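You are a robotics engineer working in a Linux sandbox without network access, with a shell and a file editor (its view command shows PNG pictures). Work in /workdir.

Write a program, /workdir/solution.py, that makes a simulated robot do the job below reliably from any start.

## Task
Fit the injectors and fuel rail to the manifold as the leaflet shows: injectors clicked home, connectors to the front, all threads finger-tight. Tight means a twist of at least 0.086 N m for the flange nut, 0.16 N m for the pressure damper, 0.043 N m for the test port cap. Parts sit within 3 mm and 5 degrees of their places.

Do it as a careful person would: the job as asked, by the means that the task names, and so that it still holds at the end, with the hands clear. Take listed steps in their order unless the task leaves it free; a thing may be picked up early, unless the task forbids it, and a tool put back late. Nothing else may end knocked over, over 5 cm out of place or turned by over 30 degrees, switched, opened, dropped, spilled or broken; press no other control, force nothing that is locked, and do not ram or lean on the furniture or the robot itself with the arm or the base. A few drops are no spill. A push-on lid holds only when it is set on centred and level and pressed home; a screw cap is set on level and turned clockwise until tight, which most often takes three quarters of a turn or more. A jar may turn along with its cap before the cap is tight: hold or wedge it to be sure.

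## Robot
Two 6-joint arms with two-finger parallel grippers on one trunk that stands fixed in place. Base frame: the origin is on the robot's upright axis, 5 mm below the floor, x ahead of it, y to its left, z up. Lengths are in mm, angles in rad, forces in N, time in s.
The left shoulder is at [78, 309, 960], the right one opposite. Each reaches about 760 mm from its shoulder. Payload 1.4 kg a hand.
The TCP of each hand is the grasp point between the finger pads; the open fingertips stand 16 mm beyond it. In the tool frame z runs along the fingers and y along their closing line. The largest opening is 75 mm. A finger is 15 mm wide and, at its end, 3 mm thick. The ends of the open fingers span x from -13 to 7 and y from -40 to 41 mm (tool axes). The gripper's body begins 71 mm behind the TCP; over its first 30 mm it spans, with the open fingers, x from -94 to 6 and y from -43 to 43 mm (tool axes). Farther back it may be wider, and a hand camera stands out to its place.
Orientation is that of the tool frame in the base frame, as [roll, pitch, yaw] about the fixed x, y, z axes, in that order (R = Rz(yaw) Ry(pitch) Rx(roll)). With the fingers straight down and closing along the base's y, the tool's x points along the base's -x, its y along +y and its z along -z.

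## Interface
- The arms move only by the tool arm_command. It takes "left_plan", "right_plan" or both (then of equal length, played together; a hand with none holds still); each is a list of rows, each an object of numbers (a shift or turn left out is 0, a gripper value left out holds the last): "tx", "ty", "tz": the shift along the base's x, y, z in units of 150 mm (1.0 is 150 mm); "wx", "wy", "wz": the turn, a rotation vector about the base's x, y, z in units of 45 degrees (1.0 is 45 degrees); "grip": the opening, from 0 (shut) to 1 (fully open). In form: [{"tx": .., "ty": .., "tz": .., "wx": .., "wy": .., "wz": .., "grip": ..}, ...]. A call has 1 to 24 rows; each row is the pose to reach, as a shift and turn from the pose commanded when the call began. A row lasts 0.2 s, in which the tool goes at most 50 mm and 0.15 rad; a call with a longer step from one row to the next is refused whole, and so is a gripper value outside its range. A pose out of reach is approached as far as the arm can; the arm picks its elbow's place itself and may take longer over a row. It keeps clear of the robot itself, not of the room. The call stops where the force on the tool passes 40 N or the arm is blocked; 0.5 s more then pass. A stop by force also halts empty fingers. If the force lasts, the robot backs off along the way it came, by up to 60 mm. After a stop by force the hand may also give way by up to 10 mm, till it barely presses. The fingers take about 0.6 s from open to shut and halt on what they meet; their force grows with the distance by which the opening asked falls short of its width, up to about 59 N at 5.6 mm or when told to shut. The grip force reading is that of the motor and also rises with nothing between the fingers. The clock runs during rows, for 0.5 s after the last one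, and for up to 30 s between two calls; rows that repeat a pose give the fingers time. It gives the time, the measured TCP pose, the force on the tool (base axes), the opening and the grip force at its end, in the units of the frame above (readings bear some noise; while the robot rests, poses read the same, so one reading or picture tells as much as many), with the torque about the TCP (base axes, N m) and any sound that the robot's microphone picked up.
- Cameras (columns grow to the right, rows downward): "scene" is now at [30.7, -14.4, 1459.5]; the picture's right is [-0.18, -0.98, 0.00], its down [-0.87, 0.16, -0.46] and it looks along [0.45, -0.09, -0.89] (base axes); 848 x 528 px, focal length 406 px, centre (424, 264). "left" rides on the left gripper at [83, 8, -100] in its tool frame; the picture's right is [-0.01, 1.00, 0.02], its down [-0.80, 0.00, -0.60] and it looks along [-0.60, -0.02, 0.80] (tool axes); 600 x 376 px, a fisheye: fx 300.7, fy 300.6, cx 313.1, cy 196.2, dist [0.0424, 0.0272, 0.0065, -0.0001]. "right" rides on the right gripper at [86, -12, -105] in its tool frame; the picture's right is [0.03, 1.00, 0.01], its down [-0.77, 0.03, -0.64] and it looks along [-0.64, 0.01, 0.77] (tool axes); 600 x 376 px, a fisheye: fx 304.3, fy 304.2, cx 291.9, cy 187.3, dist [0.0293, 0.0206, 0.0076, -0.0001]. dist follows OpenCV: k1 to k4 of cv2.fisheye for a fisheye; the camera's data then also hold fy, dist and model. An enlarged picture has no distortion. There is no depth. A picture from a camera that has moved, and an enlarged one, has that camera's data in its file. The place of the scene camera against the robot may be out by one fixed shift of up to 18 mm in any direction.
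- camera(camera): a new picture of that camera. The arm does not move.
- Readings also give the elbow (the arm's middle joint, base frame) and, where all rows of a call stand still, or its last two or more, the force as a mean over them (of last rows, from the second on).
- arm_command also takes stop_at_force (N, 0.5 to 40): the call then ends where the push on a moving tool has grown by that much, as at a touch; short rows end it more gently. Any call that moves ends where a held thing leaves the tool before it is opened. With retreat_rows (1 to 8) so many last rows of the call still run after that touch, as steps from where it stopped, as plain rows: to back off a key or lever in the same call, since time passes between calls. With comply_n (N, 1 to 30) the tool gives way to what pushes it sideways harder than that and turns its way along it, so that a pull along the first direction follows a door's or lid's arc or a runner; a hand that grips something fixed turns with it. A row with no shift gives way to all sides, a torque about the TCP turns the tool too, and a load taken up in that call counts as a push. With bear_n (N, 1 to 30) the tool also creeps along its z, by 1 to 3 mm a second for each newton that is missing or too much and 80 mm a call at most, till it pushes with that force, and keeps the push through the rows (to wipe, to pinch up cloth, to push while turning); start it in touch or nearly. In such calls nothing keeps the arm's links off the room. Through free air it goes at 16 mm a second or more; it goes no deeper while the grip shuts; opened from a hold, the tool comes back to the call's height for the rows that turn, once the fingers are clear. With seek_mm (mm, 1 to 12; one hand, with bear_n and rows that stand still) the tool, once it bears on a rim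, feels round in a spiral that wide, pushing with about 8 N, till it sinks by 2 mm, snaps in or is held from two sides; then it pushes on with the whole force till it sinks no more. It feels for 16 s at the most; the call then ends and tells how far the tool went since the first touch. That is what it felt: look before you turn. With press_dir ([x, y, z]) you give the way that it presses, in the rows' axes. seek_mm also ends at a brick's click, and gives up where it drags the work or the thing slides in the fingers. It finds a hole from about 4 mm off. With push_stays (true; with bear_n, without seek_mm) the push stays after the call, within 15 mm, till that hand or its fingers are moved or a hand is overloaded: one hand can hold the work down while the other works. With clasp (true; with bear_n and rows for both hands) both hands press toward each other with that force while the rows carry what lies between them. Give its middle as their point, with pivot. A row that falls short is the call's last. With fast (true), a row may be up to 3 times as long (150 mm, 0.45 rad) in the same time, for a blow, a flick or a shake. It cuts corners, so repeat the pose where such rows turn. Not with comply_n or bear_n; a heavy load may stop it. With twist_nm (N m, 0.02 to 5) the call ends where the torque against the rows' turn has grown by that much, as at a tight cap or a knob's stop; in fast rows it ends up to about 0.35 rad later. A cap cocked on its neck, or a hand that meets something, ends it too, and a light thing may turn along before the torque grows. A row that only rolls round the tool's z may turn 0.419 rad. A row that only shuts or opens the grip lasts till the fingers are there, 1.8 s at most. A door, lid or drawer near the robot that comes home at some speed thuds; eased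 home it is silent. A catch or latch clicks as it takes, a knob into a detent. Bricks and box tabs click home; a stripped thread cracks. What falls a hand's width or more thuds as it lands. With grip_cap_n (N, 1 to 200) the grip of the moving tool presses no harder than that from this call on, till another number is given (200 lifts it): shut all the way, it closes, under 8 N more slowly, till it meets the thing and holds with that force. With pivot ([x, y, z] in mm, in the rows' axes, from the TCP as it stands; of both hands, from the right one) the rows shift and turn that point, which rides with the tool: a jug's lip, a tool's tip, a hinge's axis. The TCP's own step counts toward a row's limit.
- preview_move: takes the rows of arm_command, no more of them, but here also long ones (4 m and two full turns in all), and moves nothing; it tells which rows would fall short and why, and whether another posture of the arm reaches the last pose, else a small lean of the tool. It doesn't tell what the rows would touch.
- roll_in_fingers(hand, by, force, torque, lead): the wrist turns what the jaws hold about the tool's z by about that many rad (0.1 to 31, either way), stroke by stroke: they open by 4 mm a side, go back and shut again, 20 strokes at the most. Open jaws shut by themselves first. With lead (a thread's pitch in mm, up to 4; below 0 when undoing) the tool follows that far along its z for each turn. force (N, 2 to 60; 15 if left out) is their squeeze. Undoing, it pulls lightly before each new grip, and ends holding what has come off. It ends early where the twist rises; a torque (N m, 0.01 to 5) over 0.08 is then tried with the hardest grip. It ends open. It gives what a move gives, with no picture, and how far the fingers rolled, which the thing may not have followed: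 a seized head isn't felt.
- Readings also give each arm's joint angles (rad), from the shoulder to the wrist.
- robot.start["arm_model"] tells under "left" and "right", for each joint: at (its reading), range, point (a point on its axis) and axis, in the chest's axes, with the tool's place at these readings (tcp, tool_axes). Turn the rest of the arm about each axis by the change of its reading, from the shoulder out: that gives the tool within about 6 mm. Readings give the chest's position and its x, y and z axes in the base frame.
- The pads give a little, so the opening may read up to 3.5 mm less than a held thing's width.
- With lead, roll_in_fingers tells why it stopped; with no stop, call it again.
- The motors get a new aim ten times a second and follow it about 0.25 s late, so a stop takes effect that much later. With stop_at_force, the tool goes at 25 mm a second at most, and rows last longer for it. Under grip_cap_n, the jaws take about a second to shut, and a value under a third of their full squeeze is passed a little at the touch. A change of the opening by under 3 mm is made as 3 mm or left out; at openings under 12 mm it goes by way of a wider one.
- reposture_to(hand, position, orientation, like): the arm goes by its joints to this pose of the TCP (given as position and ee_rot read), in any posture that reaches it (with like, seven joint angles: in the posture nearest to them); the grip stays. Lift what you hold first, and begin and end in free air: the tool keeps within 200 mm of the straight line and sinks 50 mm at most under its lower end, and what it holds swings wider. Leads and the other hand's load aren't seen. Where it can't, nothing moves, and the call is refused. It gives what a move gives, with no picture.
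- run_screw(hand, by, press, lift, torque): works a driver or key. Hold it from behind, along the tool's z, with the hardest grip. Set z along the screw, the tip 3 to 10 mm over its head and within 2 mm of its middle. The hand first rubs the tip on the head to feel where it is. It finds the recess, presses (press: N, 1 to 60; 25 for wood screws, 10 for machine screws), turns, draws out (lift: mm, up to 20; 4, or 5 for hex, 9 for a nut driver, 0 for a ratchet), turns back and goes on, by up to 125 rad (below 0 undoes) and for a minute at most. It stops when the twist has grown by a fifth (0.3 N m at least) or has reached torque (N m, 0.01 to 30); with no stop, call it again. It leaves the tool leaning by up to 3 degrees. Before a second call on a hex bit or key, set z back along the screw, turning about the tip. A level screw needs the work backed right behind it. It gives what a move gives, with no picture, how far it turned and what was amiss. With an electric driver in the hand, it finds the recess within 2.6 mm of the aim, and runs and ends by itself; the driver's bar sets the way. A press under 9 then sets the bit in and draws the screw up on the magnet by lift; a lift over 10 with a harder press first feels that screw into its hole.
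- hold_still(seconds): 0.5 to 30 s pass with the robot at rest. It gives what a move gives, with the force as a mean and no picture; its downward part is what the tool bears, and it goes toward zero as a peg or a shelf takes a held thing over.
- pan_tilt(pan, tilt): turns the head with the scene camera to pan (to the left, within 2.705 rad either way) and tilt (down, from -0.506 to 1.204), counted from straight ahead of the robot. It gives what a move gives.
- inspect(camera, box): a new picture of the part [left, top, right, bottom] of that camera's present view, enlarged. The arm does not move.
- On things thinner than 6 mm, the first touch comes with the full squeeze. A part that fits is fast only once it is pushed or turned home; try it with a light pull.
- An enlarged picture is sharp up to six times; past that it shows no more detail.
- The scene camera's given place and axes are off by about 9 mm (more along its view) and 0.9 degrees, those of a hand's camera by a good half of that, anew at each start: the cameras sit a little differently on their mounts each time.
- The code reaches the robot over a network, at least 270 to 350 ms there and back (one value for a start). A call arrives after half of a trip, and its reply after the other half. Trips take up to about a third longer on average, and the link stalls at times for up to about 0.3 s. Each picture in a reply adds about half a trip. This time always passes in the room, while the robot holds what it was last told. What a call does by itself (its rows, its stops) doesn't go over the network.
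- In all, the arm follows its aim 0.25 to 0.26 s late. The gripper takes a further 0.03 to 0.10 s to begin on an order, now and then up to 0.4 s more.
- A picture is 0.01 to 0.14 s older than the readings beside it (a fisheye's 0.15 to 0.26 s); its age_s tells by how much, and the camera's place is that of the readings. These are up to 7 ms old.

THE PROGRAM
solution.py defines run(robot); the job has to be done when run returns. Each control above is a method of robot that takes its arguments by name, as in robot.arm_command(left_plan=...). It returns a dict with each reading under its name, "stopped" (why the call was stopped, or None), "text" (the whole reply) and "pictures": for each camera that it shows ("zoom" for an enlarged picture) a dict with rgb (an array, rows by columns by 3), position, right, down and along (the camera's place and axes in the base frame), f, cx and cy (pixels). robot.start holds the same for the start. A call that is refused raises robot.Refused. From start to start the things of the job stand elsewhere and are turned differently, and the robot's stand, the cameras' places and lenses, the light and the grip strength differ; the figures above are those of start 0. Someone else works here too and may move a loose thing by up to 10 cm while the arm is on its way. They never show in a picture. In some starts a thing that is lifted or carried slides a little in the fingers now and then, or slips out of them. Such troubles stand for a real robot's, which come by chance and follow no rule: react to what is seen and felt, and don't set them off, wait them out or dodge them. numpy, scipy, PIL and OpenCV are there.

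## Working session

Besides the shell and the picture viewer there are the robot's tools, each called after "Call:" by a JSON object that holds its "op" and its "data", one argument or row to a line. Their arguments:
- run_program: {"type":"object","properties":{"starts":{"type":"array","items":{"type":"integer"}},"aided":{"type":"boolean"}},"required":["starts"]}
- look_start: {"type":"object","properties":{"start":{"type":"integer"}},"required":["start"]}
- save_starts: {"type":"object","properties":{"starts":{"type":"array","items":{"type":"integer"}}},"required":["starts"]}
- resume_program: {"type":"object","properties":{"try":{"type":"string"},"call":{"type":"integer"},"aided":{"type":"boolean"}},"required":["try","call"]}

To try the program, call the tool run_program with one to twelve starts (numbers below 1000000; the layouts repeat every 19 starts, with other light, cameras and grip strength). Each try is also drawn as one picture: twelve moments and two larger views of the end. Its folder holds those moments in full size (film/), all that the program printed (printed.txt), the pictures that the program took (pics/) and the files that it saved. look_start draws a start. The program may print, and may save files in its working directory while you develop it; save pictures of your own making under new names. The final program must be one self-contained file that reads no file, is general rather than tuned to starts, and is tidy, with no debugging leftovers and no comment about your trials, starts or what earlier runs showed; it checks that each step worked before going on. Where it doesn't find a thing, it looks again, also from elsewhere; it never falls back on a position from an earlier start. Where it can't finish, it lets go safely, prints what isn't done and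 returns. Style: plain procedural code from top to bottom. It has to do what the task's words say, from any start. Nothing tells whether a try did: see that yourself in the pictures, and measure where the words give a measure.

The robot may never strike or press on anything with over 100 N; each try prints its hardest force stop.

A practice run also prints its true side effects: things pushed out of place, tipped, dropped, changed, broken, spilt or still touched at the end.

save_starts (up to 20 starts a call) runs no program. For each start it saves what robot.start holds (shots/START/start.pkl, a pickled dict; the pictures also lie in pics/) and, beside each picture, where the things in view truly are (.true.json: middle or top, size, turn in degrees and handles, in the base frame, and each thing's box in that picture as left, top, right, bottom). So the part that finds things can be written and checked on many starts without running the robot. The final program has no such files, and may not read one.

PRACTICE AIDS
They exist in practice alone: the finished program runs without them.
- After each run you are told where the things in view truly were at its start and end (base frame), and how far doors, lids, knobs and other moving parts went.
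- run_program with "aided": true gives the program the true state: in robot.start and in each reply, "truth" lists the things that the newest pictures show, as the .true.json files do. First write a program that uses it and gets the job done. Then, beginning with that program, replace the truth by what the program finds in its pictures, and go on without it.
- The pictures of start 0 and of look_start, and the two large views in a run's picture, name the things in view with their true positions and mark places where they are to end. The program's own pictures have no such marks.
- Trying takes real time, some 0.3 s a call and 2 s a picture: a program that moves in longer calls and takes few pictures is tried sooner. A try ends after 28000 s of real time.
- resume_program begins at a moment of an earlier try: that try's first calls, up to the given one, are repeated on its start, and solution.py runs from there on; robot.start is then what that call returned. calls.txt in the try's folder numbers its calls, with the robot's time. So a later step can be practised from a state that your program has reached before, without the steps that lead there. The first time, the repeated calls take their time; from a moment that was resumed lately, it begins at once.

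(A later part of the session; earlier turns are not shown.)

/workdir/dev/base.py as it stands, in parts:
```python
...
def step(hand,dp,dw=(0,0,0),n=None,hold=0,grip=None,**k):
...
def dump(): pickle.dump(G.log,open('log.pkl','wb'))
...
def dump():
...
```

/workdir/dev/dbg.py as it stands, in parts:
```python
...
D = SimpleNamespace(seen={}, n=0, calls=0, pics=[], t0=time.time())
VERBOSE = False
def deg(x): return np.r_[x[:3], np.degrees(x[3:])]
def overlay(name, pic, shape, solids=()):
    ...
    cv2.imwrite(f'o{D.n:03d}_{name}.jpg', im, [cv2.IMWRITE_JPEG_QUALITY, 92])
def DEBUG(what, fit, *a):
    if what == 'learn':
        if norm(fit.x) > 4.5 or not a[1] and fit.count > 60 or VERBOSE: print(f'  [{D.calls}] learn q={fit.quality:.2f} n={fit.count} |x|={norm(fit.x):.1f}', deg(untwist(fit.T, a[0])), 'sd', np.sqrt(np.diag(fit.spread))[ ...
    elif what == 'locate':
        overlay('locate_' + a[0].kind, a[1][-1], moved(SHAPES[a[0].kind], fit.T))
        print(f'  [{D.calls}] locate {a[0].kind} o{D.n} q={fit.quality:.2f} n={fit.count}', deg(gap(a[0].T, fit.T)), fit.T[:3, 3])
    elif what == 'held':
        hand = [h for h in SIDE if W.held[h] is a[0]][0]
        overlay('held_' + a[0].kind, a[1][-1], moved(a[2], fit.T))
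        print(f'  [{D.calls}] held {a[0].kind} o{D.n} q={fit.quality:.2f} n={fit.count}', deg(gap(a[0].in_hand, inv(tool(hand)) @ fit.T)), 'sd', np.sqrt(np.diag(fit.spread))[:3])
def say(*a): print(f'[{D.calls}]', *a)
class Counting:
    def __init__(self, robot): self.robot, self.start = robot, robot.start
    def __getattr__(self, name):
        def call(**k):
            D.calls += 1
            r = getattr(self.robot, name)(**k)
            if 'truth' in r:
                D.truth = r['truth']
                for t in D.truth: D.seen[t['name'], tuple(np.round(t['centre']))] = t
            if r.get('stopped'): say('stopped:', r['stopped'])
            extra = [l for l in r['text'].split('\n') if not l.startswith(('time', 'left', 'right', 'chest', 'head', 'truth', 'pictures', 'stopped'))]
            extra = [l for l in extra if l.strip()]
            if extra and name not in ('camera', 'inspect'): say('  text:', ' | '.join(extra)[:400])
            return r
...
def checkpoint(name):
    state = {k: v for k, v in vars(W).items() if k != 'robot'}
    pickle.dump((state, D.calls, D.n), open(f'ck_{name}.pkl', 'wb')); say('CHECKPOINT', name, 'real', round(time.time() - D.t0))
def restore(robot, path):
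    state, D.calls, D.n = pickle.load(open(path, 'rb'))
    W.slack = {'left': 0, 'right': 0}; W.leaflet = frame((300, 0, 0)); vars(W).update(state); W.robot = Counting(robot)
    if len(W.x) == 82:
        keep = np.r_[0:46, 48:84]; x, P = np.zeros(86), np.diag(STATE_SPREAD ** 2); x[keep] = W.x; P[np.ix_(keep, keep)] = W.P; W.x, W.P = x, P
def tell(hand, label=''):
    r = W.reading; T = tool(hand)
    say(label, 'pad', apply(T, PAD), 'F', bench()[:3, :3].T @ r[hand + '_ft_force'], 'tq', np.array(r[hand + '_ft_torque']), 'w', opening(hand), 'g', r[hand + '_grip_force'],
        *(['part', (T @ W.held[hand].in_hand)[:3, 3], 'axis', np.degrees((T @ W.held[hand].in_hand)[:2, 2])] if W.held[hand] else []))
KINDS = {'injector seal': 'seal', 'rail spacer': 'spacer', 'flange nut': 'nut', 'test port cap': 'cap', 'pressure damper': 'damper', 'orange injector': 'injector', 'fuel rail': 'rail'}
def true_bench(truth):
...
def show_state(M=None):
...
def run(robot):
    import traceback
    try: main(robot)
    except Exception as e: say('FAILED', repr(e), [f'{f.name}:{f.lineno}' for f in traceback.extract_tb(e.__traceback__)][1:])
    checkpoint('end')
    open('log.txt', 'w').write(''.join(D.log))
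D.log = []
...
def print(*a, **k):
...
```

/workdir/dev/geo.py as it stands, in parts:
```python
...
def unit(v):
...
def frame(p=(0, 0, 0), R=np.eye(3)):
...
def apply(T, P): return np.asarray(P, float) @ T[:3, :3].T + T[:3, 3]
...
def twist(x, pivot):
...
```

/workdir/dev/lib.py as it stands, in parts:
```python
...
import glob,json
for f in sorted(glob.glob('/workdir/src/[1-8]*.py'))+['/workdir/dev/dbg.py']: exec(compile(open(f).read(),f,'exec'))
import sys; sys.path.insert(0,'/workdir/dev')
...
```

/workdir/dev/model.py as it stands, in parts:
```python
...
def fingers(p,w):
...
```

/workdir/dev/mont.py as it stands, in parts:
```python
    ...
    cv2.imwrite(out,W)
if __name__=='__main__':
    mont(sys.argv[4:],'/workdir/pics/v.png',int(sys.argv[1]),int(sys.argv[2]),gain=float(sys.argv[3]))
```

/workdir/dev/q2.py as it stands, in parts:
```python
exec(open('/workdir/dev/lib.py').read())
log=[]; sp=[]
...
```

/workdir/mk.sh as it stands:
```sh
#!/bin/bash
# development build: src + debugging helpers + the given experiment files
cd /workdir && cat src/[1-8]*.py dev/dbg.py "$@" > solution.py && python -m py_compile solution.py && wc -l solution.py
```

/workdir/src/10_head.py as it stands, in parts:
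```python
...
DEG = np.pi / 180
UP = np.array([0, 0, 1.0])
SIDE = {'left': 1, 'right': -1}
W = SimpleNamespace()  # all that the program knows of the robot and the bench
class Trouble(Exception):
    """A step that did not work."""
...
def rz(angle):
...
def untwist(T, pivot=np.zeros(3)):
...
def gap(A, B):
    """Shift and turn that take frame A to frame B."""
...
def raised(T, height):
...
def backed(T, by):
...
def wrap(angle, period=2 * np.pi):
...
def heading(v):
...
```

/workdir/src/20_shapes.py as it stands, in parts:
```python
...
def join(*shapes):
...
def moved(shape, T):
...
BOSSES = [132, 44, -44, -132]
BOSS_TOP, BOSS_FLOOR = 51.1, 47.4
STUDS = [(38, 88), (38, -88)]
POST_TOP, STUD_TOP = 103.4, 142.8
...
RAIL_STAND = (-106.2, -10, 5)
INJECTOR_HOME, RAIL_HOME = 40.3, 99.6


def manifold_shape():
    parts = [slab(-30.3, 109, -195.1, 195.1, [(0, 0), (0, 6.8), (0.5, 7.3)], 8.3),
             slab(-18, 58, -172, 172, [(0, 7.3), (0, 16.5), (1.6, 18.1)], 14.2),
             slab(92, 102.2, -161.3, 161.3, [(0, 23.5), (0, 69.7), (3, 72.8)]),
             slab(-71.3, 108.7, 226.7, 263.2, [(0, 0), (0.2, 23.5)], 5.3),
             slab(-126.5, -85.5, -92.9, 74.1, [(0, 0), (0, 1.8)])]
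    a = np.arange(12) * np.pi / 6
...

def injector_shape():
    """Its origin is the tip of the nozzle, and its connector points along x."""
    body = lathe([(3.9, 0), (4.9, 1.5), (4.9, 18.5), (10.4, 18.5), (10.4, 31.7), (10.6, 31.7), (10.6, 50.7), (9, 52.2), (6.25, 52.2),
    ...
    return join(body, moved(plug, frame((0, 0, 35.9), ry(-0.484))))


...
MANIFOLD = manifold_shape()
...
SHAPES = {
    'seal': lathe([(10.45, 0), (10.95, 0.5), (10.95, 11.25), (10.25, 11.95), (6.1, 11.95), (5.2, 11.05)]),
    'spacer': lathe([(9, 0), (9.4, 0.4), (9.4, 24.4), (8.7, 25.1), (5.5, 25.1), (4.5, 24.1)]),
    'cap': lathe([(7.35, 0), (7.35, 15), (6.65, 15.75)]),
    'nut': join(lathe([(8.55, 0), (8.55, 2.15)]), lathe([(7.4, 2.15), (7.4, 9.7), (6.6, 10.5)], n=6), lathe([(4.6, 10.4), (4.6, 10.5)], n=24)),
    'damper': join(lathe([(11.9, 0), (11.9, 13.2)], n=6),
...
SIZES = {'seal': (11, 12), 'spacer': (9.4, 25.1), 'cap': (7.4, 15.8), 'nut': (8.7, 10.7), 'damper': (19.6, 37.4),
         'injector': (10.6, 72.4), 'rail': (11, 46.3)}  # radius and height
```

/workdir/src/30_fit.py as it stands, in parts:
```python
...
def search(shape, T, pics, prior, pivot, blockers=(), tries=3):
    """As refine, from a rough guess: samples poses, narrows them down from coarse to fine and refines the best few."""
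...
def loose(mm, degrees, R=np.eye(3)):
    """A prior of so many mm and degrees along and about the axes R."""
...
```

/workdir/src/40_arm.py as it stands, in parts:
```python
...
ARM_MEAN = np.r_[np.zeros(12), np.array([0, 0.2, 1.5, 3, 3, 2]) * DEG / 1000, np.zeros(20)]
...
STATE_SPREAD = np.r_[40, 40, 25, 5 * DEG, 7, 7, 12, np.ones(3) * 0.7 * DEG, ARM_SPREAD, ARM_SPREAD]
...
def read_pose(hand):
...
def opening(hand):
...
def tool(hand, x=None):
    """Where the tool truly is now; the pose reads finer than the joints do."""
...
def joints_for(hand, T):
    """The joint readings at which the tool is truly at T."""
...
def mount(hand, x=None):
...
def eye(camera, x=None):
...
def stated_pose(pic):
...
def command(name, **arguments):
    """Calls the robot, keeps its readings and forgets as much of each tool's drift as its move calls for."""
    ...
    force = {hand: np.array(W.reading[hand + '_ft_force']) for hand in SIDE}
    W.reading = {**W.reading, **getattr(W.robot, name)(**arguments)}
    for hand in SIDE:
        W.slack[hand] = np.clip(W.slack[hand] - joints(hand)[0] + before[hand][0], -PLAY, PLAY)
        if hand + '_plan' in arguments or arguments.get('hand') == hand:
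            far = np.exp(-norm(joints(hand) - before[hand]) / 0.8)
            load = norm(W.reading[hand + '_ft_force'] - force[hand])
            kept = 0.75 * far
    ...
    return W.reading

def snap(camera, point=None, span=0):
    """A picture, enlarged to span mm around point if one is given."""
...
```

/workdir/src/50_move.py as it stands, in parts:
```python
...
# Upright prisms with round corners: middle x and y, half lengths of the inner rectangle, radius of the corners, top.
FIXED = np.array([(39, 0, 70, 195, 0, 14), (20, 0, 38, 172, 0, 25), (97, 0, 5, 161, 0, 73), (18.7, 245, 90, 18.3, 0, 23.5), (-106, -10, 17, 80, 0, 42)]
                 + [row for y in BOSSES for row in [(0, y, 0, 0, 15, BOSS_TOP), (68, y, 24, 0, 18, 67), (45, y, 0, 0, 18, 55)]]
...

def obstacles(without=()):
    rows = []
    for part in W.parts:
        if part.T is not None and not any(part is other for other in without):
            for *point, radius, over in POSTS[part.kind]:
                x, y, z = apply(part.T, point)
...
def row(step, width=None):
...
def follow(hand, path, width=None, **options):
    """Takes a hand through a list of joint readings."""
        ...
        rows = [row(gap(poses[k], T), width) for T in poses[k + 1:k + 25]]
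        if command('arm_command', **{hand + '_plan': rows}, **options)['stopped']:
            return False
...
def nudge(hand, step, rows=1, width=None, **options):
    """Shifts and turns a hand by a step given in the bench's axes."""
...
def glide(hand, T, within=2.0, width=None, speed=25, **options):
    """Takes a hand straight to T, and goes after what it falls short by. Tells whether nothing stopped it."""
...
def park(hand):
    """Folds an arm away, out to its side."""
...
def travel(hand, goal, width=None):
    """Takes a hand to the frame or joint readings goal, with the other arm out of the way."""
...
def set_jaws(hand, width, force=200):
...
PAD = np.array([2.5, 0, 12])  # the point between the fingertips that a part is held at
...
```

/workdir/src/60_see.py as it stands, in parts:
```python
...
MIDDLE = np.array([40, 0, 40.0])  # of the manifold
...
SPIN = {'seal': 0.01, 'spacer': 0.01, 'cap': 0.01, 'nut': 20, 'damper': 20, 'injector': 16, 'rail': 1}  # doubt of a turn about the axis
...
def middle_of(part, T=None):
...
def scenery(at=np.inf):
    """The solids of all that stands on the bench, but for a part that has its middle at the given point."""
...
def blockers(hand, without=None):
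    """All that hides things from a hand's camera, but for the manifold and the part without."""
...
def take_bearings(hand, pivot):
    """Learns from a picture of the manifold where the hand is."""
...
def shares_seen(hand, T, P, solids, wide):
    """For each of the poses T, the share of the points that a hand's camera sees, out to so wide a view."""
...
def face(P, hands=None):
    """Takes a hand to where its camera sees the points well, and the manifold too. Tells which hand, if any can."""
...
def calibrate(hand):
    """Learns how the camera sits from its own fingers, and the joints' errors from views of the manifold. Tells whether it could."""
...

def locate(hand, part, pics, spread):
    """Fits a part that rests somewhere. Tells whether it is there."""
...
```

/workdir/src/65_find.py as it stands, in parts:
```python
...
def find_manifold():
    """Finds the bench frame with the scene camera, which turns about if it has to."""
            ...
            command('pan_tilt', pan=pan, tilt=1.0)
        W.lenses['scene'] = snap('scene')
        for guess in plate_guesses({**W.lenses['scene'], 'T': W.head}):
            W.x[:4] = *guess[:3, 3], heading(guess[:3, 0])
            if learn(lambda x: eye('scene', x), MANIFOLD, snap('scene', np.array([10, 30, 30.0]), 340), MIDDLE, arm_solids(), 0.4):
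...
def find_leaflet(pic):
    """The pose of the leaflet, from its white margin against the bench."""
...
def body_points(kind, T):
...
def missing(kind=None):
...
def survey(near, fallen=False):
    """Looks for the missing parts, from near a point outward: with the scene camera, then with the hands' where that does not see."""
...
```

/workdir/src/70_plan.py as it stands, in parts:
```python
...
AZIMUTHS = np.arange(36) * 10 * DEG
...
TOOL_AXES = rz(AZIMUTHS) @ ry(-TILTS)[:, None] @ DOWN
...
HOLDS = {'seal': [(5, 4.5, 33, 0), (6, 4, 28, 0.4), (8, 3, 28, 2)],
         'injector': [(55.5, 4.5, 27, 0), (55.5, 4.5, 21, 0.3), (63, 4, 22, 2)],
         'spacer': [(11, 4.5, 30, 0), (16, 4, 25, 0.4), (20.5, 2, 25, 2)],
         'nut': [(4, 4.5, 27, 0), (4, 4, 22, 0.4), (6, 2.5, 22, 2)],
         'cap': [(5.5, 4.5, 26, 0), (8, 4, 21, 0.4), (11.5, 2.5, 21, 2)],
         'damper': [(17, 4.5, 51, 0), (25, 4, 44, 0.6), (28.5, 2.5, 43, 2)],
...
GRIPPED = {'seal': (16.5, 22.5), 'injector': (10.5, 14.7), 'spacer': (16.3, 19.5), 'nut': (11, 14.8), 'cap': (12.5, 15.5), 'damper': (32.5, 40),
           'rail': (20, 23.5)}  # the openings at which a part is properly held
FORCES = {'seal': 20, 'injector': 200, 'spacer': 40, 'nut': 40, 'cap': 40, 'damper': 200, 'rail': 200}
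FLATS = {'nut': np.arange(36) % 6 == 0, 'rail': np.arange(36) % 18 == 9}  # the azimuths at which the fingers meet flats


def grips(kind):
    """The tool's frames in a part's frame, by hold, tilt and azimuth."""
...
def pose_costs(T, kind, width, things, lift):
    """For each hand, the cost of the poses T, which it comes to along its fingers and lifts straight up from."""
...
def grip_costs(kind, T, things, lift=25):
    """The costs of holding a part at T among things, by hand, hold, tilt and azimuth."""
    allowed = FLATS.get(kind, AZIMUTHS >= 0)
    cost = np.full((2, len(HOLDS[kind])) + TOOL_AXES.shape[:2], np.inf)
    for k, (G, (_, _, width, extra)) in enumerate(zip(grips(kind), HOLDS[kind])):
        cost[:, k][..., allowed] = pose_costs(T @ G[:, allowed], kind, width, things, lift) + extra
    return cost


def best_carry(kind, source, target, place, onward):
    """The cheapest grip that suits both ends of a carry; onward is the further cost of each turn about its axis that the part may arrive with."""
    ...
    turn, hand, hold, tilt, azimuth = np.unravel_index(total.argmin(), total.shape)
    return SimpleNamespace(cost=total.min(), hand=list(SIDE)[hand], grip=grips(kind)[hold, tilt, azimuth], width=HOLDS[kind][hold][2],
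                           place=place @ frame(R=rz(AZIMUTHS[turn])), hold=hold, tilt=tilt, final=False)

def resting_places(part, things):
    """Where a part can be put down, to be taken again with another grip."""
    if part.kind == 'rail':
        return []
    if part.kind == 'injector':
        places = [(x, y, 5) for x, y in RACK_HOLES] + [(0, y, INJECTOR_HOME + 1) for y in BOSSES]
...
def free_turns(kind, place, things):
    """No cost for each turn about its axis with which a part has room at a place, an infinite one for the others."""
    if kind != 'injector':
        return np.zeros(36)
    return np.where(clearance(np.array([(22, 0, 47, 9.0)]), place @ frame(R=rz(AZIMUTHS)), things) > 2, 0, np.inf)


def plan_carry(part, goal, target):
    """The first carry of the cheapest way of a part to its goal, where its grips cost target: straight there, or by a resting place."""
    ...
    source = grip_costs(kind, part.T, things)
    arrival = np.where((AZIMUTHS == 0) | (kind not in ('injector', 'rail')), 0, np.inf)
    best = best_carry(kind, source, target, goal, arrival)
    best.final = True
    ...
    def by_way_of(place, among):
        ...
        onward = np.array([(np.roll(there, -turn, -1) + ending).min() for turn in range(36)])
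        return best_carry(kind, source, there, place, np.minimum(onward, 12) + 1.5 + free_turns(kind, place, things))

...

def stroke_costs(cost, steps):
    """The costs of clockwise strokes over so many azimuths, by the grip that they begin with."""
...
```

```bash
cd /workdir && cp -r src src_ctx3 && python - <<'EOF'
import re
def sub(path, old, new, count=1):
    s = open(path).read()
    assert old in s, (path, old)
    open(path, 'w').write(s.replace(old, new, count))

sub('src/20_shapes.py', "INJECTOR_HOME, RAIL_HOME = 40.3, 99.6\n", """INJECTOR_HOME, RAIL_HOME = 40.3, 99.6
# The parts and their places, in the leaflet's order.
JOB = ([('seal', frame((0, y, BOSS_FLOOR))) for y in BOSSES]
       + [('injector', frame((0, y, INJECTOR_HOME), rz(np.pi))) for y in BOSSES]
       + [('spacer', frame((x, y, POST_TOP))) for x, y in STUDS]
       + [('rail', frame((0, 0, RAIL_HOME)))]
       + [('nut', frame((x, y, 134.6))) for x, y in STUDS]
       + [('cap', frame((0, 130, 137.9))), ('damper', frame((0, -136, 137.9)))])
""")

sub('src/40_arm.py', """    W.reading = {**W.reading, **getattr(W.robot, name)(**arguments)}
""", """    try:
        W.reading = {**W.reading, **getattr(W.robot, name)(**arguments)}
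    except W.robot.Refused as refusal:
        raise Trouble(f'the robot refused a call: {refusal}')
    W.clicks += 'snap' in W.reading['text']
""")

sub('src/50_move.py', """def obstacles(without=()):
    rows = []
    for part in W.parts:
        if part.T is not None and not any(part is other for other in without):
""", """def obstacles(without=(), also=()):
    rows = []
    for part in W.parts + list(also):
        if part.T is not None and not any(part is other for other in without):
""")

s = open('src/60_see.py').read()
s = s[:s.index('def locate(hand')] + '''def close_up(hand, part, T):
    return snap(hand) if part.kind == 'rail' else snap(hand, middle_of(part, T), 50 + SIZES[part.kind][1])


def locate(hand, part, mm, lean, spin=1.0):
    """Fits a part that rests somewhere, within so many mm and degrees of its last place. Tells whether it is there."""
    spread = loose(mm, 0) + loose(0, (lean, lean, spin * SPIN[part.kind]), part.T[:3, :3])
    pic = close_up(hand, part, part.T)
    fit = search(SHAPES[part.kind], part.T, [pic], spread, middle_of(part), blockers(hand, part) + MANIFOLD['solids'])
    DEBUG('locate', fit, part, pic)
    if fit.quality > 0.35 and fit.count > 25:
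        part.T = fit.T
        return True
    return False


def held_pose(hand):
    return tool(hand) @ W.held[hand].in_hand


def locate_in_hand(hand):
    """Fits the part that a hand holds, which may have slid in the fingers. Tells whether it was made out."""
    part, T = W.held[hand], tool(hand)
    shape, pic, squeeze = SHAPES[part.kind], close_up(hand, part, held_pose(hand)), np.eye(6)
    if part.kind == 'seal':  # it squashes in the grip, so its size does not tell how far off it is
        across, sight = part.in_hand[1, :3], unit(PAD - mount(hand)[:3, 3])
        shape = moved(shape, frame(R=np.eye(3) - np.outer(across, across) * (1 - min(1, (opening(hand) + 0.3) / 21.9))))
        squeeze[:3, :3] -= 0.9 * np.outer(sight, sight)
    fits = []
    for mm, degrees in ((1, 2), (4, 10)):
        spread = np.kron(np.eye(2), T[:3, :3]) @ squeeze @ loose((mm, 0.4, mm), (0.7, degrees, 0.7))
        spin = np.r_[0, 0, 0, held_pose(hand)[:3, 2]] * SPIN[part.kind] * DEG * mm / 4
        spread = np.linalg.cholesky(spread @ spread.T + np.outer(spin, spin))
        fits.append(search(shape, held_pose(hand), [pic], spread, apply(T, PAD), blockers(hand, part) + MANIFOLD['solids']))
    fit = fits[int(fits[1].quality > fits[0].quality + 0.06)]
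    DEBUG('held', fit, part, pic, shape, fits)
    if fit.quality > 0.3 and fit.count > 25:
        part.in_hand = inv(T) @ fit.T
        return True
    return False


'''
open('src/60_see.py', 'w').write(s)

sub('src/65_find.py', """        W.lenses['scene'] = snap('scene')
""", """        W.lenses['scene'] = snap('scene')
        W.head = stated_pose(W.lenses['scene'])
""")

sub('src/70_plan.py', "FLATS = {'nut': np.arange(36) % 6 == 0, 'rail': np.arange(36) % 18 == 9}  # the azimuths at which the fingers meet flats\n",
"""OFF_FLATS = {'nut': np.resize([0, 0.5, 1.5, 2.5, 1.5, 0.5], 36), 'rail': np.where(np.arange(36) % 18 == 9, 0, np.inf)}  # cost by azimuth
HOVER = {'seal': 8, 'injector': 23, 'spacer': 45, 'rail': 20, 'nut': 14, 'cap': 13, 'damper': 14}  # how far over its place a part is lined up
THREADS = {'nut': (1.25, 0.15), 'cap': (1.0, 0.11), 'damper': (1.5, 0.22)}  # pitch, and the twist that tells of the seat
""")
sub('src/70_plan.py', """    allowed = FLATS.get(kind, AZIMUTHS >= 0)
    cost = np.full((2, len(HOLDS[kind])) + TOOL_AXES.shape[:2], np.inf)
    for k, (G, (_, _, width, extra)) in enumerate(zip(grips(kind), HOLDS[kind])):
        cost[:, k][..., allowed] = pose_costs(T @ G[:, allowed], kind, width, things, lift) + extra
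    return cost
""", """    off = OFF_FLATS.get(kind, np.zeros(36))
    cost = np.zeros((2, len(HOLDS[kind])) + TOOL_AXES.shape[:2]) + off
    for k, (G, (_, _, width, extra)) in enumerate(zip(grips(kind), HOLDS[kind])):
        cost[:, k][..., off < np.inf] += pose_costs(T @ G[:, off < np.inf], kind, width, things, lift) + extra
    return cost


def stroke_costs(kind, seat, things):
    \"\"\"The costs of clockwise strokes of a third and of half a turn, by the grip that they begin with.\"\"\"
    cost = (grip_costs(kind, seat, things, 22) - OFF_FLATS.get(kind, 0)) + np.array([0, 0, np.inf])[:, None, None]
    return np.array([np.max([np.roll(cost, k, -1) for k in range(steps + 1)], axis=0) + 18 / steps - 1 for steps in (12, 18)])


def goal_costs(kind, goal, things):
    \"\"\"The costs of the grips with which a part is fitted.\"\"\"
    if kind in THREADS:
        return stroke_costs(kind, goal, things).min(0)
    return grip_costs(kind, goal, things, max(22, HOVER[kind] + 8)) + np.array([np.inf if hold[3] >= 2 else 0 for hold in HOLDS[kind]])[:, None, None]
""")
s = open('src/70_plan.py').read()
s = s[:s.rindex('def stroke_costs(cost, steps)')]
open('src/70_plan.py', 'w').write(s)
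sub('src/70_plan.py', """def best_carry(kind, source, target, place, onward):""", """def best_carry(part, source, target, place, onward):""")
sub('src/70_plan.py', """    return SimpleNamespace(cost=total.min(), hand=list(SIDE)[hand], grip=grips(kind)[hold, tilt, azimuth], width=HOLDS[kind][hold][2],
                           place=place @ frame(R=rz(AZIMUTHS[turn])), hold=hold, tilt=tilt, final=False)""",
"""    return SimpleNamespace(part=part, cost=total.min(), hand=list(SIDE)[hand], grip=grips(part.kind)[hold, tilt, azimuth],
                           width=HOLDS[part.kind][hold][2], place=place @ frame(R=rz(AZIMUTHS[turn])), final=False)""")
sub('src/70_plan.py', """    if part.kind == 'rail':
        return []
""", """    if part.kind == 'rail':
        return [frame(RAIL_STAND)]
""")
sub('src/70_plan.py', """    if kind != 'injector':
        return np.zeros(36)
""", """    if kind != 'injector':
        return np.where((AZIMUTHS == 0) | (kind != 'rail'), 0, np.inf)
""")
sub('src/70_plan.py', """def plan_carry(part, goal, target):""", """def plan_carry(part, goal, target, straight=True):""")
sub('src/70_plan.py', """    arrival = np.where((AZIMUTHS == 0) | (kind not in ('injector', 'rail')), 0, np.inf)
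    best = best_carry(kind, source, target, goal, arrival)""", """    arrival = np.where(straight & ((AZIMUTHS == 0) | (kind not in ('injector', 'rail'))), 0, np.inf)
    best = best_carry(part, source, target, goal, arrival)""")
sub('src/70_plan.py', "return best_carry(kind, source, there,", "return best_carry(part, source, there,")
sub('src/50_move.py', "(-106, -10, 17, 80, 0, 42)]", "(-106, -10, 20, 83, 0, 5)]\n                 + [(-106, y, 17, 8, 0, 42) for y in (-82, 62)]")
EOF
cat > src/80_handle.py <<'EOF'
# ---------------------------------------------------------------- handling a part

def lose(part, where, why):
    part.T, W.lost_at = None, where
    raise Trouble(f'the {part.kind} {why}')


def in_sight(hand, part, T):
    return shares_seen(hand, T[None], body_points(part.kind, part.T), scenery(at=middle_of(part)), 1)[0] > 0.45


def lean_of(T):
    return np.arccos(np.clip(T[2, 2], -1, 1)) / DEG


def look_again(carry):
    """Has a fresh look at a part before it is taken. Tells whether it still stands as the carry was planned for."""
    part, hand, planned = carry.part, carry.hand, carry.part.T @ carry.grip
    if in_sight(hand, part, backed(planned, 35)):
        travel(hand, backed(planned, 35), carry.width)
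        take_bearings(hand, middle_of(part))
    else:
        hand = face(body_points(part.kind, part.T), [hand]) or face(body_points(part.kind, part.T))
    if hand and not locate(hand, part, (5, 5, 0.7), 5 if lean_of(part.T) > 6 else 1.5 if part.kind == 'injector' else 0.4):
        lose(part, middle_of(part), 'is no longer where it was')
    change = gap(planned, part.T @ carry.grip)
    return norm(change[:3]) < 7 and norm(change[3:]) < 6 * DEG


def check_grip(hand):
    part = W.held[hand]
    if opening(hand) < GRIPPED[part.kind][0] - 4:
        W.held[hand] = None
        lose(part, apply(tool(hand), PAD), 'is not between the fingers')


def pick_up(carry):
    part, hand = carry.part, carry.hand
    T = part.T @ carry.grip
    if norm(gap(tool(hand), backed(T, 35))[:3]) > 15:
        travel(hand, backed(T, 35), carry.width)
        take_bearings(hand, middle_of(part))
    if not (glide(hand, backed(T, 12), 2) and glide(hand, T, 1)):
        raise Trouble(f'the hand was stopped short of the {part.kind}')
    if in_sight(hand, part, T) and locate(hand, part, (2, 2, 0.7), 1, 0.25) and norm(gap(tool(hand), part.T @ carry.grip)[:3]) > 2:
        glide(hand, frame((part.T @ carry.grip)[:3, 3], T[:3, :3]), 1)
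    set_jaws(hand, 0, FORCES[part.kind])
    DEBUG('tell', hand, 'shut')
    in_hand = inv(tool(hand)) @ part.T
    axis = in_hand[:3, 2]
    part.in_hand = twist(np.r_[0, 0, 0, np.cross(axis, unit(axis * (1, 0, 1)))], PAD) @ in_hand  # the jaws set it square and centre it
    part.in_hand[1, 3] = 0
    part.T, part.width, W.held[hand] = None, carry.width, part
    check_grip(hand)
    nudge(hand, UP * 25, 3)
    check_grip(hand)


def line_up(hand, place):
    """Brings the held part upright over a place, by sight."""
    part = W.held[hand]
    for k in range(6):
        check_grip(hand)
        take_bearings(hand, place[:3, 3])
        if not locate_in_hand(hand) and part.kind != 'seal':
            raise Trouble(f'the {part.kind} sits badly in the fingers')
        now = held_pose(hand)
        wanted = raised(place if part.kind in ('injector', 'rail') else frame(place[:3, 3], rz(heading(now[:3, 0]))), HOVER[part.kind])
        error = gap(now, wanted)
        DEBUG('hover', error)
        if k == 5 or norm(error[:2]) < 0.6 + 0.1 * k and abs(error[2]) < 3 and norm(error[3:]) < (0.4 if part.kind == 'rail' else 1.2) * DEG:
            return
        glide(hand, wanted @ inv(part.in_hand), 0.7)


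def bear(hand, force, way=0, **options):
    """Pushes down with a force, or pulls up with one below zero, after a free way of so many mm."""
    command('arm_command', **{hand + '_plan': [row(np.zeros(6))] * int(5 + way / 2.6)}, bear_n=abs(force), press_dir=[0, 0, -np.sign(force).item()], **options)
    DEBUG('tell', hand, f'bear {force} {options}')


def lower(hand, place):
    """Lowers the held part to a place, and feels for the way in if it stops short. Tells whether it is down."""
    force = {'seal': 8, 'rail': 10}.get(W.held[hand].kind, 5)
    bear(hand, force, HOVER[W.held[hand].kind])
    if held_pose(hand)[2, 3] > place[2, 3] + 1.8:
        bear(hand, force + 1, seek_mm=3)
    check_grip(hand)
    return held_pose(hand)[2, 3] < place[2, 3] + 2.5


def start_thread(hand, seat):
    """Sets the held part on its thread and gives it a first turn. Tells whether it holds against a light pull."""
    bear(hand, 4, 12)
    if held_pose(hand)[2, 3] > seat[2, 3] + HOVER[W.held[hand].kind] - 5.5:
        bear(hand, 4, seek_mm=2)
    start = tool(hand)
    stroke(hand, start, seat, -120 * DEG, bear_n=3, press_dir=[0, 0, -1])
    DEBUG('tell', hand, 'first stroke')
    before = tool(hand)
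    bear(hand, -3)
    check_grip(hand)
    if tool(hand)[2, 3] < before[2, 3] + 2.5:
        return True
    glide(hand, raised(before, 12), 3)
    stroke(hand, tool(hand), seat, wrap(heading(start[:3, 1]) - heading(before[:3, 1])))
    return False


def stroke(hand, start, seat, angle, rise=0.0, step=0.13, **options):
    """Turns a hand from the pose start about the upright through a seat. Tells whether nothing stopped it."""
    shares = np.linspace(0, 1, int(np.ceil(abs(angle) / step - 0.2)) + 1)[1:]
    return follow(hand, [joints_for(hand, twist(np.r_[0, 0, rise, 0, 0, angle] * share, seat[:3, 3]) @ start) for share in shares], **options)


def set_down(hand, place, threaded=False):
    part = W.held[hand]
    travel(hand, raised(place @ inv(part.in_hand), HOVER[part.kind] + 8))
    for _ in range(3):
        line_up(hand, place)
        if start_thread(hand, place) if threaded else lower(hand, place):
            return
        glide(hand, raised(tool(hand), place[2, 3] + HOVER[part.kind] - held_pose(hand)[2, 3]), 2)
    raise Trouble(f'the {part.kind} does not go into its place')


def let_go(hand, place):
    """Opens a hand, draws it up and sees how the part stands."""
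    part, T = W.held[hand], held_pose(hand)
    part.T, W.held[hand] = frame((*place[:2, 3], max(place[2, 3], T[2, 3])), rz(heading(T[:3, 0]))), None
    set_jaws(hand, part.width)
    glide(hand, raised(part.T @ inv(part.in_hand), 22), 4)
    look_over(hand, part)


def look_over(hand, part):
    take_bearings(hand, middle_of(part))
    on_bench = part.T[2, 3] < 3
    if not locate(hand, part, (2, 2, 0.7 if on_bench else 2), 0.4 if on_bench else 5 if part.kind == 'seal' else 2, 0.5):
        lose(part, middle_of(part), 'did not stay where it was put')
    DEBUG('check', part)


def put_aside(hand):
    """Puts the held part down at a resting place near by."""
    part, things = W.held[hand], obstacles()
    places = resting_places(part, things)
    poses = np.array(places)[:, None] @ frame(R=rz(AZIMUTHS))
    cost = pose_costs(poses @ inv(part.in_hand), part.kind, part.width, things, HOVER[part.kind] + 8)[list(SIDE).index(hand)]
    cost += [free_turns(part.kind, place, things) for place in places] + norm(poses[..., :3, 3] - tool(hand)[:3, 3], axis=-1) / 300
    if cost.min() == np.inf:
        raise Trouble(f'there is nowhere to put the {part.kind}')
    place = poses[np.unravel_index(cost.argmin(), cost.shape)]
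    set_down(hand, place)
    let_go(hand, place)


EOF
cat > src/85_fit.py <<'EOF'
# ---------------------------------------------------------------- the steps of the job

def bring(kind, goal, parts, straight=True):
    """Takes the handiest of some parts to a goal, or only out into the open, and gives the carry that did it."""
    for _ in range(8):
        there = [part for part in parts if norm(part.T[:2, 3] - goal[:2, 3]) < 25]
        target = goal_costs(kind, goal, obstacles(parts))
        carry = min((plan_carry(part, goal, target, straight) for part in there or parts), key=lambda carry: carry.cost)
        DEBUG('carry', carry)
        if carry.cost == np.inf:
            raise Trouble(f'there is no grip for the {kind}')
        if look_again(carry):
            pick_up(carry)
            W.clicks = 0
            set_down(carry.hand, carry.place, carry.final and kind in THREADS)
            if not carry.final:
                let_go(carry.hand, carry.place)
            if carry.final or not straight:
                return carry
        parts = [carry.part]
    raise Trouble(f'the {kind} did not get to its place')


def click_home(hand):
    for force in (14, 20, 26, 30, 30):
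        if not W.clicks:
            bear(hand, force)
    if not W.clicks:
        raise Trouble('the injector did not click')


def press_flat(carry, goal):
    """Presses on the rim of a seal with both fingertips, for as long as it sits askew."""
    part, hand = carry.part, carry.hand
    for _ in range(2):
        if norm(part.T[:2, 3] - goal[:2, 3]) < 3 and (lean_of(part.T) > 3 or part.T[2, 3] > goal[2, 3] + 1.3):
            over = raised(carry.place @ carry.grip, 14)
            set_jaws(hand, 14)
            glide(hand, over, 0.8)
            bear(hand, 12, 8)
            glide(hand, raised(over, 8), 4)
            set_jaws(hand, carry.width)
            look_over(hand, part)


def fit_part(kind, goal):
    """Fits a part of a kind, and gives it."""
    if missing(kind):
        survey(W.lost_at, True)
    parts = [part for part in W.parts if part.kind == kind and part.T is not None and not part.home]
    if not parts:
        raise Trouble(f'no {kind} is to be found')
    carry = bring(kind, goal, parts)
    part = carry.part
    if kind == 'injector':
        click_home(carry.hand)
    bear(carry.hand, 1)
    let_go(carry.hand, goal)
    if kind == 'seal':
        press_flat(carry, goal)
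    if kind not in THREADS and (norm(part.T[:3, 3] - goal[:3, 3]) > 3 or lean_of(part.T) > 5):
        raise Trouble(f'the {kind} does not sit right')
    part.home = True
    return part


def fetch_early(part, goal):
    """Brings a part out into the open if the assembly would stand in the way of taking it later."""
    if part.T is None:
        survey(W.lost_at, True)
    if part.T is not None:
        assembly = [SimpleNamespace(kind=kind, T=T) for kind, T in JOB[:[kind for kind, _ in JOB].index(part.kind)]]
        now, later = (grip_costs(part.kind, part.T, obstacles([part], also)).min() for also in ([], assembly))
        if later > now + 1.5:
            bring(part.kind, goal, [part], False)


def tighten(part, seat):
    """Runs a started part down its thread, stroke by stroke, till it no longer follows the fingers."""
    kind, (pitch, limit) = part.kind, THREADS[part.kind]
    costs = stroke_costs(kind, seat, obstacles([part]))
    long, side, hold, tilt, azimuth = np.unravel_index(costs.argmin(), costs.shape)
    hand, grip, width, span = list(SIDE)[side], grips(kind)[hold, tilt, azimuth], HOLDS[kind][hold][2], (120 + 60 * long) * DEG

    def pose(angle):
        return frame((*seat[:2, 3], max(seat[2, 3], part.T[2, 3])), rz(-angle)) @ grip

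    def reached():
        return span / 2 - wrap(heading(tool(hand)[:3, 1]) - heading(pose(span / 2)[:3, 1]))

    travel(hand, raised(pose(0), 20), width)
    stops = 0
    for count in range(40):
        if count % 3 == 0 or stops:
            take_bearings(hand, seat[:3, 3])
            part.T = frame((*seat[:2, 3], part.T[2, 3]), rz(heading(part.T[:3, 0])))
            if not locate(hand, part, (0.15, 0.15, 2), 0.2):
                raise Trouble(f'the {kind} is not to be seen on its thread')
            DEBUG('check', part)
        begin = wrap(AZIMUTHS[azimuth] - heading(part.T[:3, 0]) - 22 * DEG, 60 * DEG) + 22 * DEG if kind == 'nut' else 0
        glide(hand, pose(begin), 1.2)
        set_jaws(hand, 0, FORCES[kind])
        if opening(hand) < GRIPPED[kind][0]:
            raise Trouble(f'the fingers missed the {kind}')
        begin = reached()
        stopped = not stroke(hand, pose(begin), seat, begin - span, (begin - span) * pitch / (2 * np.pi), twist_nm=limit)
        turned = reached() - begin
        DEBUG('tell', hand, f'stroke {count} from {begin / DEG:.0f} turned {turned / DEG:.0f}')
        part.T = twist(np.r_[0, 0, -turned * pitch / (2 * np.pi), 0, 0, -turned], seat[:3, 3]) @ part.T
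        if stopped and part.T[2, 3] > seat[2, 3] + 2:
            stopped, limit = False, 1.15 * limit
        stops = (stops + 1 if turned < 35 * DEG else 1) if stopped else 0
        if stops >= 2:  # the wrist eases back after a stop on twist, so the last turn is made without one
            stroke(hand, tool(hand), seat, -25 * DEG, step=0.07)
            DEBUG('tell', hand, 'finish')
        set_jaws(hand, width)
        if stops >= 2:
            glide(hand, raised(tool(hand), 25), 5)
            return
        stroke(hand, pose(reached()), seat, reached())
    raise Trouble(f'the {kind} does not get tight')


def free_hands():
    """After a trouble, puts down what the hands hold."""
    for hand in SIDE:
        if W.held[hand]:
            check_grip(hand)
            put_aside(hand)
        elif W.reading[hand + '_grip_force'] > 3:
            set_jaws(hand, opening(hand) + 10)


def insist(step, *arguments):
    """Does a step, anew after each trouble."""
    for _ in range(8):
        try:
            free_hands()
            return step(*arguments)
        except Trouble as trouble:
            print('Trouble:', trouble)
            DEBUG('trouble', trouble)
    raise Trouble('a step went wrong too often')


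def get_ready(robot):
    """Finds the bench, learns the arms' errors and looks for the parts."""
    W.robot, W.reading, W.lenses = robot, robot.start, dict(robot.start['pictures'])
    W.head = stated_pose(W.lenses['scene'])
    W.mounts = {hand: inv(read_pose(hand)) @ stated_pose(W.lenses[hand]) for hand in SIDE}
    W.x, W.P = np.r_[450, 0, 743, np.zeros(7), ARM_MEAN, ARM_MEAN], np.diag(STATE_SPREAD ** 2)
    W.parts = [SimpleNamespace(kind=kind, T=None, home=False) for kind, _ in JOB]
    W.held, W.slack, W.clicks = dict.fromkeys(SIDE), dict.fromkeys(SIDE, 0), 0
    W.leaflet, W.lost_at, W.random = frame((240, 0, 0)), MIDDLE, np.random.default_rng(0)
    for hand in SIDE:
        park(hand)
    find_manifold()
    W.leaflet = find_leaflet({**W.lenses['scene'], 'T': eye('scene')})
    W.hands = [hand for hand in SIDE if calibrate(hand)]
    if not W.hands:
        raise Trouble('neither hand gets a view of the manifold')
    survey(MIDDLE)


EOF
python - <<'EOF'
s = open('/workdir/dev/dbg.py').read()
a, b = s.index('def DEBUG('), s.index('def say(')
s = s[:a] + '''def truth_of(part, T=None):
    """nearest true thing of that kind, in my bench frame corrected by the true one"""
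    if getattr(D, 'M', None) is None: return ''
    T = part.T if T is None else T
    ts = [(apply(inv(D.M), t['centre']), t) for t in getattr(D, 'truth', []) if KINDS.get(t['name']) == part.kind]
    if not ts: return ''
    p, t = min(ts, key=lambda e: norm(e[0] - middle_of(part, T)))
    return f"TRUE {p[:2]} foot {t['foot_top_z'][0] - D.M[2, 3]:.0f} yaw {wrap(t['yaw'] - heading(D.M[:3, 0]) / DEG, 360):.0f}"
def DEBUG(what, fit, *a):
    if what == 'learn':
        if norm(fit.x) > 4.5 or not a[1] or VERBOSE: print(f'  [{D.calls}] learn q={fit.quality:.2f} n={fit.count} |x|={norm(fit.x):.1f}', deg(untwist(fit.T, a[0])), 'sd', np.sqrt(np.diag(fit.spread))[:3], '' if a[1] else 'REJECTED')
    elif what == 'locate':
        overlay('locate_' + a[0].kind, a[1], moved(SHAPES[a[0].kind], fit.T))
        print(f'  [{D.calls}] locate {a[0].kind} o{D.n} q={fit.quality:.2f} n={fit.count}', deg(gap(a[0].T, fit.T)), fit.T[:3, 3])
    elif what == 'held':
        hand = [h for h in SIDE if W.held[h] is a[0]][0]
        overlay('held_' + a[0].kind, a[1], moved(a[2], fit.T))
        print(f'  [{D.calls}] held {a[0].kind} o{D.n} q={a[3][0].quality:.2f}/{a[3][1].quality:.2f} n={fit.count}', deg(gap(a[0].in_hand, inv(tool(hand)) @ fit.T)), 'w', opening(hand), 'SLID' if fit is a[3][1] else '')
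    elif what == 'identify':
        if fit.score > 0.3:
            if not os.environ.get('OFFLINE'): overlay('identify_' + fit.kind, a[0], moved(SHAPES[fit.kind], fit.T))
            print(f'  [{D.calls}] identify {fit.kind} o{D.n} score={fit.score:.2f} q={fit.quality:.2f} share={fit.share:.2f}', fit.T[:3, 3], 'axis', fit.T[:3, 2])
    elif what == 'tell': tell(fit, a[0])
    elif what == 'hover': say('hover err', deg(fit))
    elif what == 'check': say('CHECK', fit.kind, fit.T[:3, 3], 'tilt', np.degrees(fit.T[:2, 2]), 'yaw', round(np.degrees(heading(fit.T[:3, 0])), 1), truth_of(fit))
    elif what == 'carry':
        T0, T1 = fit.part.T @ fit.grip, fit.place @ fit.grip
        say('PLAN', fit.part.kind, fit.part.T[:3, 3], '->', fit.place[:3, 3], fit.hand, f'cost {fit.cost:.2f} width {fit.width} tilts {180 - lean_of(T0):.0f} {180 - lean_of(T1):.0f} az {heading(T0[:3, 1]) / DEG - 90:.0f} {heading(T1[:3, 1]) / DEG - 90:.0f}', 'final' if fit.final else 'RELAY', 'real', round(time.time() - D.t0))
    elif what == 'trouble':
        import traceback; say('TROUBLE', fit, [f'{f.name}:{f.lineno}' for f in traceback.extract_tb(fit.__traceback__)][1:]); D.troubles.append(f'{D.calls}: {fit}')
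D.troubles = []
''' + s[b:]
s = s.replace("def __init__(self, robot): self.robot, self.start = robot, robot.start", "def __init__(self, robot): self.robot, self.start, self.Refused = robot, robot.start, getattr(robot, 'Refused', KeyError)")
s = s.replace("pickle.dump((state, D.calls, D.n), open(f'ck_{name}.pkl', 'wb'))", "state['true_M'] = getattr(D, 'M', None); state['lenses'] = {c: {k: v for k, v in p.items() if isinstance(k, str) and k != 'tones'} for c, p in W.lenses.items()}\n    pickle.dump((state, D.calls, D.n), open(f'ck_{name}.pkl', 'wb'))")
s = s.replace("vars(W).update(state); W.robot = Counting(robot)", "W.clicks = 0; W.lost_at = MIDDLE; vars(W).update(state); W.robot = Counting(robot); D.M = state.get('true_M')")
s = s.replace("    checkpoint('end')\n", "    checkpoint('end'); say('RESULT real', round(time.time() - D.t0), 'cpu', round(time.process_time()), 'robot', W.reading['time'], 'troubles', D.troubles)\n")
open('/workdir/dev/dbg.py', 'w').write(s)
EOF
cat > dev/full.py <<'EOF'
def job(first=0, last=99):
    for k, (kind, goal) in enumerate(JOB):
        if k < first or k > last: continue
        if k > first: checkpoint(f'{k:02d}')
        if k == 4:
            for part in W.parts:
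                if part.kind not in ('seal', 'injector', 'rail'): insist(fetch_early, part, dict(JOB)[part.kind])
        part = insist(fit_part, kind, goal)
        if kind in THREADS: insist(tighten, part, goal)
    for hand in SIDE: park(hand)
    pic = snap('scene', np.array([0, 0, 90.]), 280); cv2.imwrite('s_end.jpg', np.clip(pic['rgb'][:, :, ::-1] * 1.4, 0, 255).astype(np.uint8))
    for part in W.parts:
        if part.home: DEBUG('check', part)
def start(robot):
    D.M = true_bench(robot.start['truth']) if 'truth' in robot.start else None
    get_ready(Counting(robot)); show_state(D.M)
    say('HANDS', W.hands)
    for part in W.parts: say(part.kind, *([part.T[:3, 3], round(lean_of(part.T)), truth_of(part)] if part.T is not None else ['MISSING']))
    checkpoint('00')
EOF
cat > dev/m_all.py <<'EOF'
def main(robot):
    start(robot); job()
EOF
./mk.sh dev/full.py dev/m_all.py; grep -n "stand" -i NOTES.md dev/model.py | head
```

```text
1754 solution.py
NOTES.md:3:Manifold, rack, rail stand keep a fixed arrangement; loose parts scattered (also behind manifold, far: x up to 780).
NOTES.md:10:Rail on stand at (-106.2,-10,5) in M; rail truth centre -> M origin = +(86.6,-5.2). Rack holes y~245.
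```

```bash
cd /workdir && ls runs/025_start4 runs/030_start4 | tr '\n' ' '; python dev/mont.py 2 700 1.0 runs/025_start4/s_hover.jpg runs/025_start4/s_bear10.jpg
```

```text
runs/025_start4: calls.txt ck_end.pkl ck_railhover.pkl ck_railup.pkl ck_spacers.pkl film.png log.txt o041_locate_spacer.jpg o042_locate_spacer.jpg o043_held_spacer.jpg o044_held_spacer.jpg o045_locate_spacer.jpg o046_locate_spacer.jpg o047_locate_spacer.jpg o048_held_spacer.jpg o049_held_spacer.jpg o050_locate_spacer.jpg o051_locate_rail.jpg o052_locate_rail.jpg o053_held_rail.jpg o054_held_rail.jpg o055_held_rail.jpg o056_held_rail.jpg o057_held_rail.jpg printed.txt s_bear10.jpg s_bear18.jpg s_bear4.jpg s_hover.jpg solution.py  runs/030_start4: calls.txt ck_cap.pkl ck_caphover.pkl ck_damper.pkl ck_damperhover.pkl ck_end.pkl film.png log.txt o087_locate_cap.jpg o088_locate_cap.jpg o089_held_cap.jpg o090_held_cap.jpg o091_locate_cap.jpg o092_locate_cap.jpg o093_locate_cap.jpg o094_locate_cap.jpg o095_locate_cap.jpg o096_locate_cap.jpg o097_locate_cap.jpg o098_locate_cap.jpg o099_locate_cap.jpg o100_locate_damper.jpg o101_locate_damper.jpg o102_held_damper.jpg o103_held_damper.jpg o104_locate_damper.jpg o105_locate_damper.jpg o106_locate_damper.jpg o107_locate_damper.jpg o108_locate_damper.jpg o109_locate_damper.jpg o110_locate_damper.jpg o111_locate_damper.jpg o112_locate_damper.jpg printed.txt s_cap0.jpg s_damper0.jpg solution.py 
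```

View /workdir/pics/v.png

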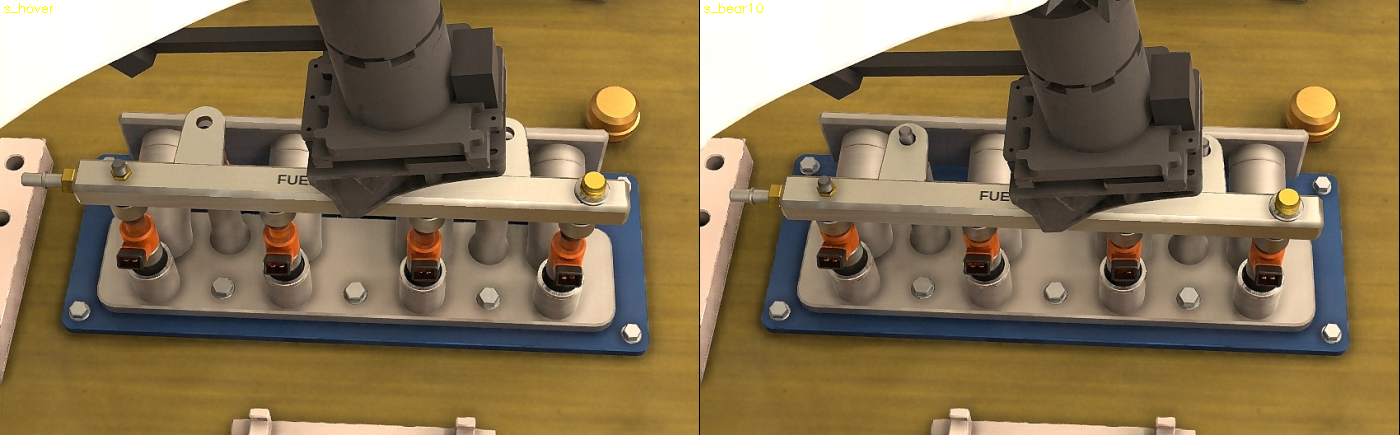

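```bash
cd /workdir && sed -i 's/\[(-106, y, 17, 8, 0, 42) for y in (-82, 62)\]/[(-106, y, 19, 7, 0, 40) for y in (-71, 51)]/' src/50_move.py && ./mk.sh dev/full.py dev/m_all.py && cat > dev/q3.py <<'EOF'
exec(open('/workdir/dev/lib.py').read())
def DEBUG(*a): pass
def setup(n): return restore(SimpleNamespace(start=None),f'/workdir/data/lay{n}.pkl')
def go(kind,goal,parts,straight=True):
    out=[]
    for k in range(4):
        target=goal_costs(kind,goal,obstacles(parts))
        c=min([plan_carry(p,goal,target,straight) for p in parts],key=lambda o:o.cost); part=c.part; parts=[part]
        out.append(f"{c.hand[0]}{c.width}/{180-lean_of(part.T@c.grip):.0f}" + ('' if c.final else f"@{c.place[0,3]:.0f},{c.place[1,3]:.0f}"))
        if k==0: out.insert(0,f"{kind[:3]}[{c.cost:.1f}]")
        if c.cost==np.inf: out.append(f'FAIL{part.T[:2,3]} target {target.min():.1f}'); part.T=goal if straight else frame((-160,300,0)); break
        part.T=c.place
        if c.final or not straight: break
    part.home=straight; print(' '.join(out),end=' | ',flush=True)
if __name__=='__main__':
  for n in map(int,sys.argv[1:]):
    setup(n); print(n,end=': '); t0=time.time()
    print('src',[(p.kind[:3],round(c,1)) for p in W.parts for c in [float(grip_costs(p.kind,p.T,obstacles([p])).min())] if c>2.5])
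    for k,(kind,goal) in enumerate(JOB):
        if k==4:
            for part in W.parts:
                if part.kind in ('seal','injector','rail'): continue
                assembly=[SimpleNamespace(kind=a,T=T) for a,T in JOB[:[a for a,_ in JOB].index(part.kind)]]
                now,later=(grip_costs(part.kind,part.T,obstacles([part],also)).min() for also in ([],assembly))
                if later>now+1.5: print('early',end=' '); go(part.kind,dict(JOB)[part.kind],[part],False)
        go(kind,goal,[p for p in W.parts if p.kind==kind and not p.home])
    print(round(time.time()-t0),'s')
EOF
timeout 500 python dev/q3.py 4 3
```

```text
1754 solution.py
4: src []
sea[0.6] l33/20 | sea[0.5] r33/16 | sea[0.3] r33/0 | sea[0.3] r33/0 | inj[0.0] l27/0 | inj[0.0] l27/8 | inj[0.1] l27/8 | inj[0.8] l27/16 | spa[0.8] r30/36 | spa[2.6] r25/32 | rai[0.1] l36/8 | nut[0.5] l27/8 | nut[1.4] l27/32 | cap[0.2] l26/8 | dam[0.6] r51/16 | 57 s
3: src []
sea[0.3] l33/0 | sea[0.5] l33/16 | sea[0.4] r33/8 | sea[0.3] r33/0 | inj[0.0] l27/0 | inj[0.0] l27/0 | inj[0.2] l27/16 | inj[0.5] l27/24 | spa[0.8] l30/36 | spa[1.4] r30/32 | rai[0.2] l36/8 | nut[0.5] l27/8 | nut[1.9] l27/40 | cap[0.1] l26/8 | dam[1.0] r51/8 | 60 s
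```

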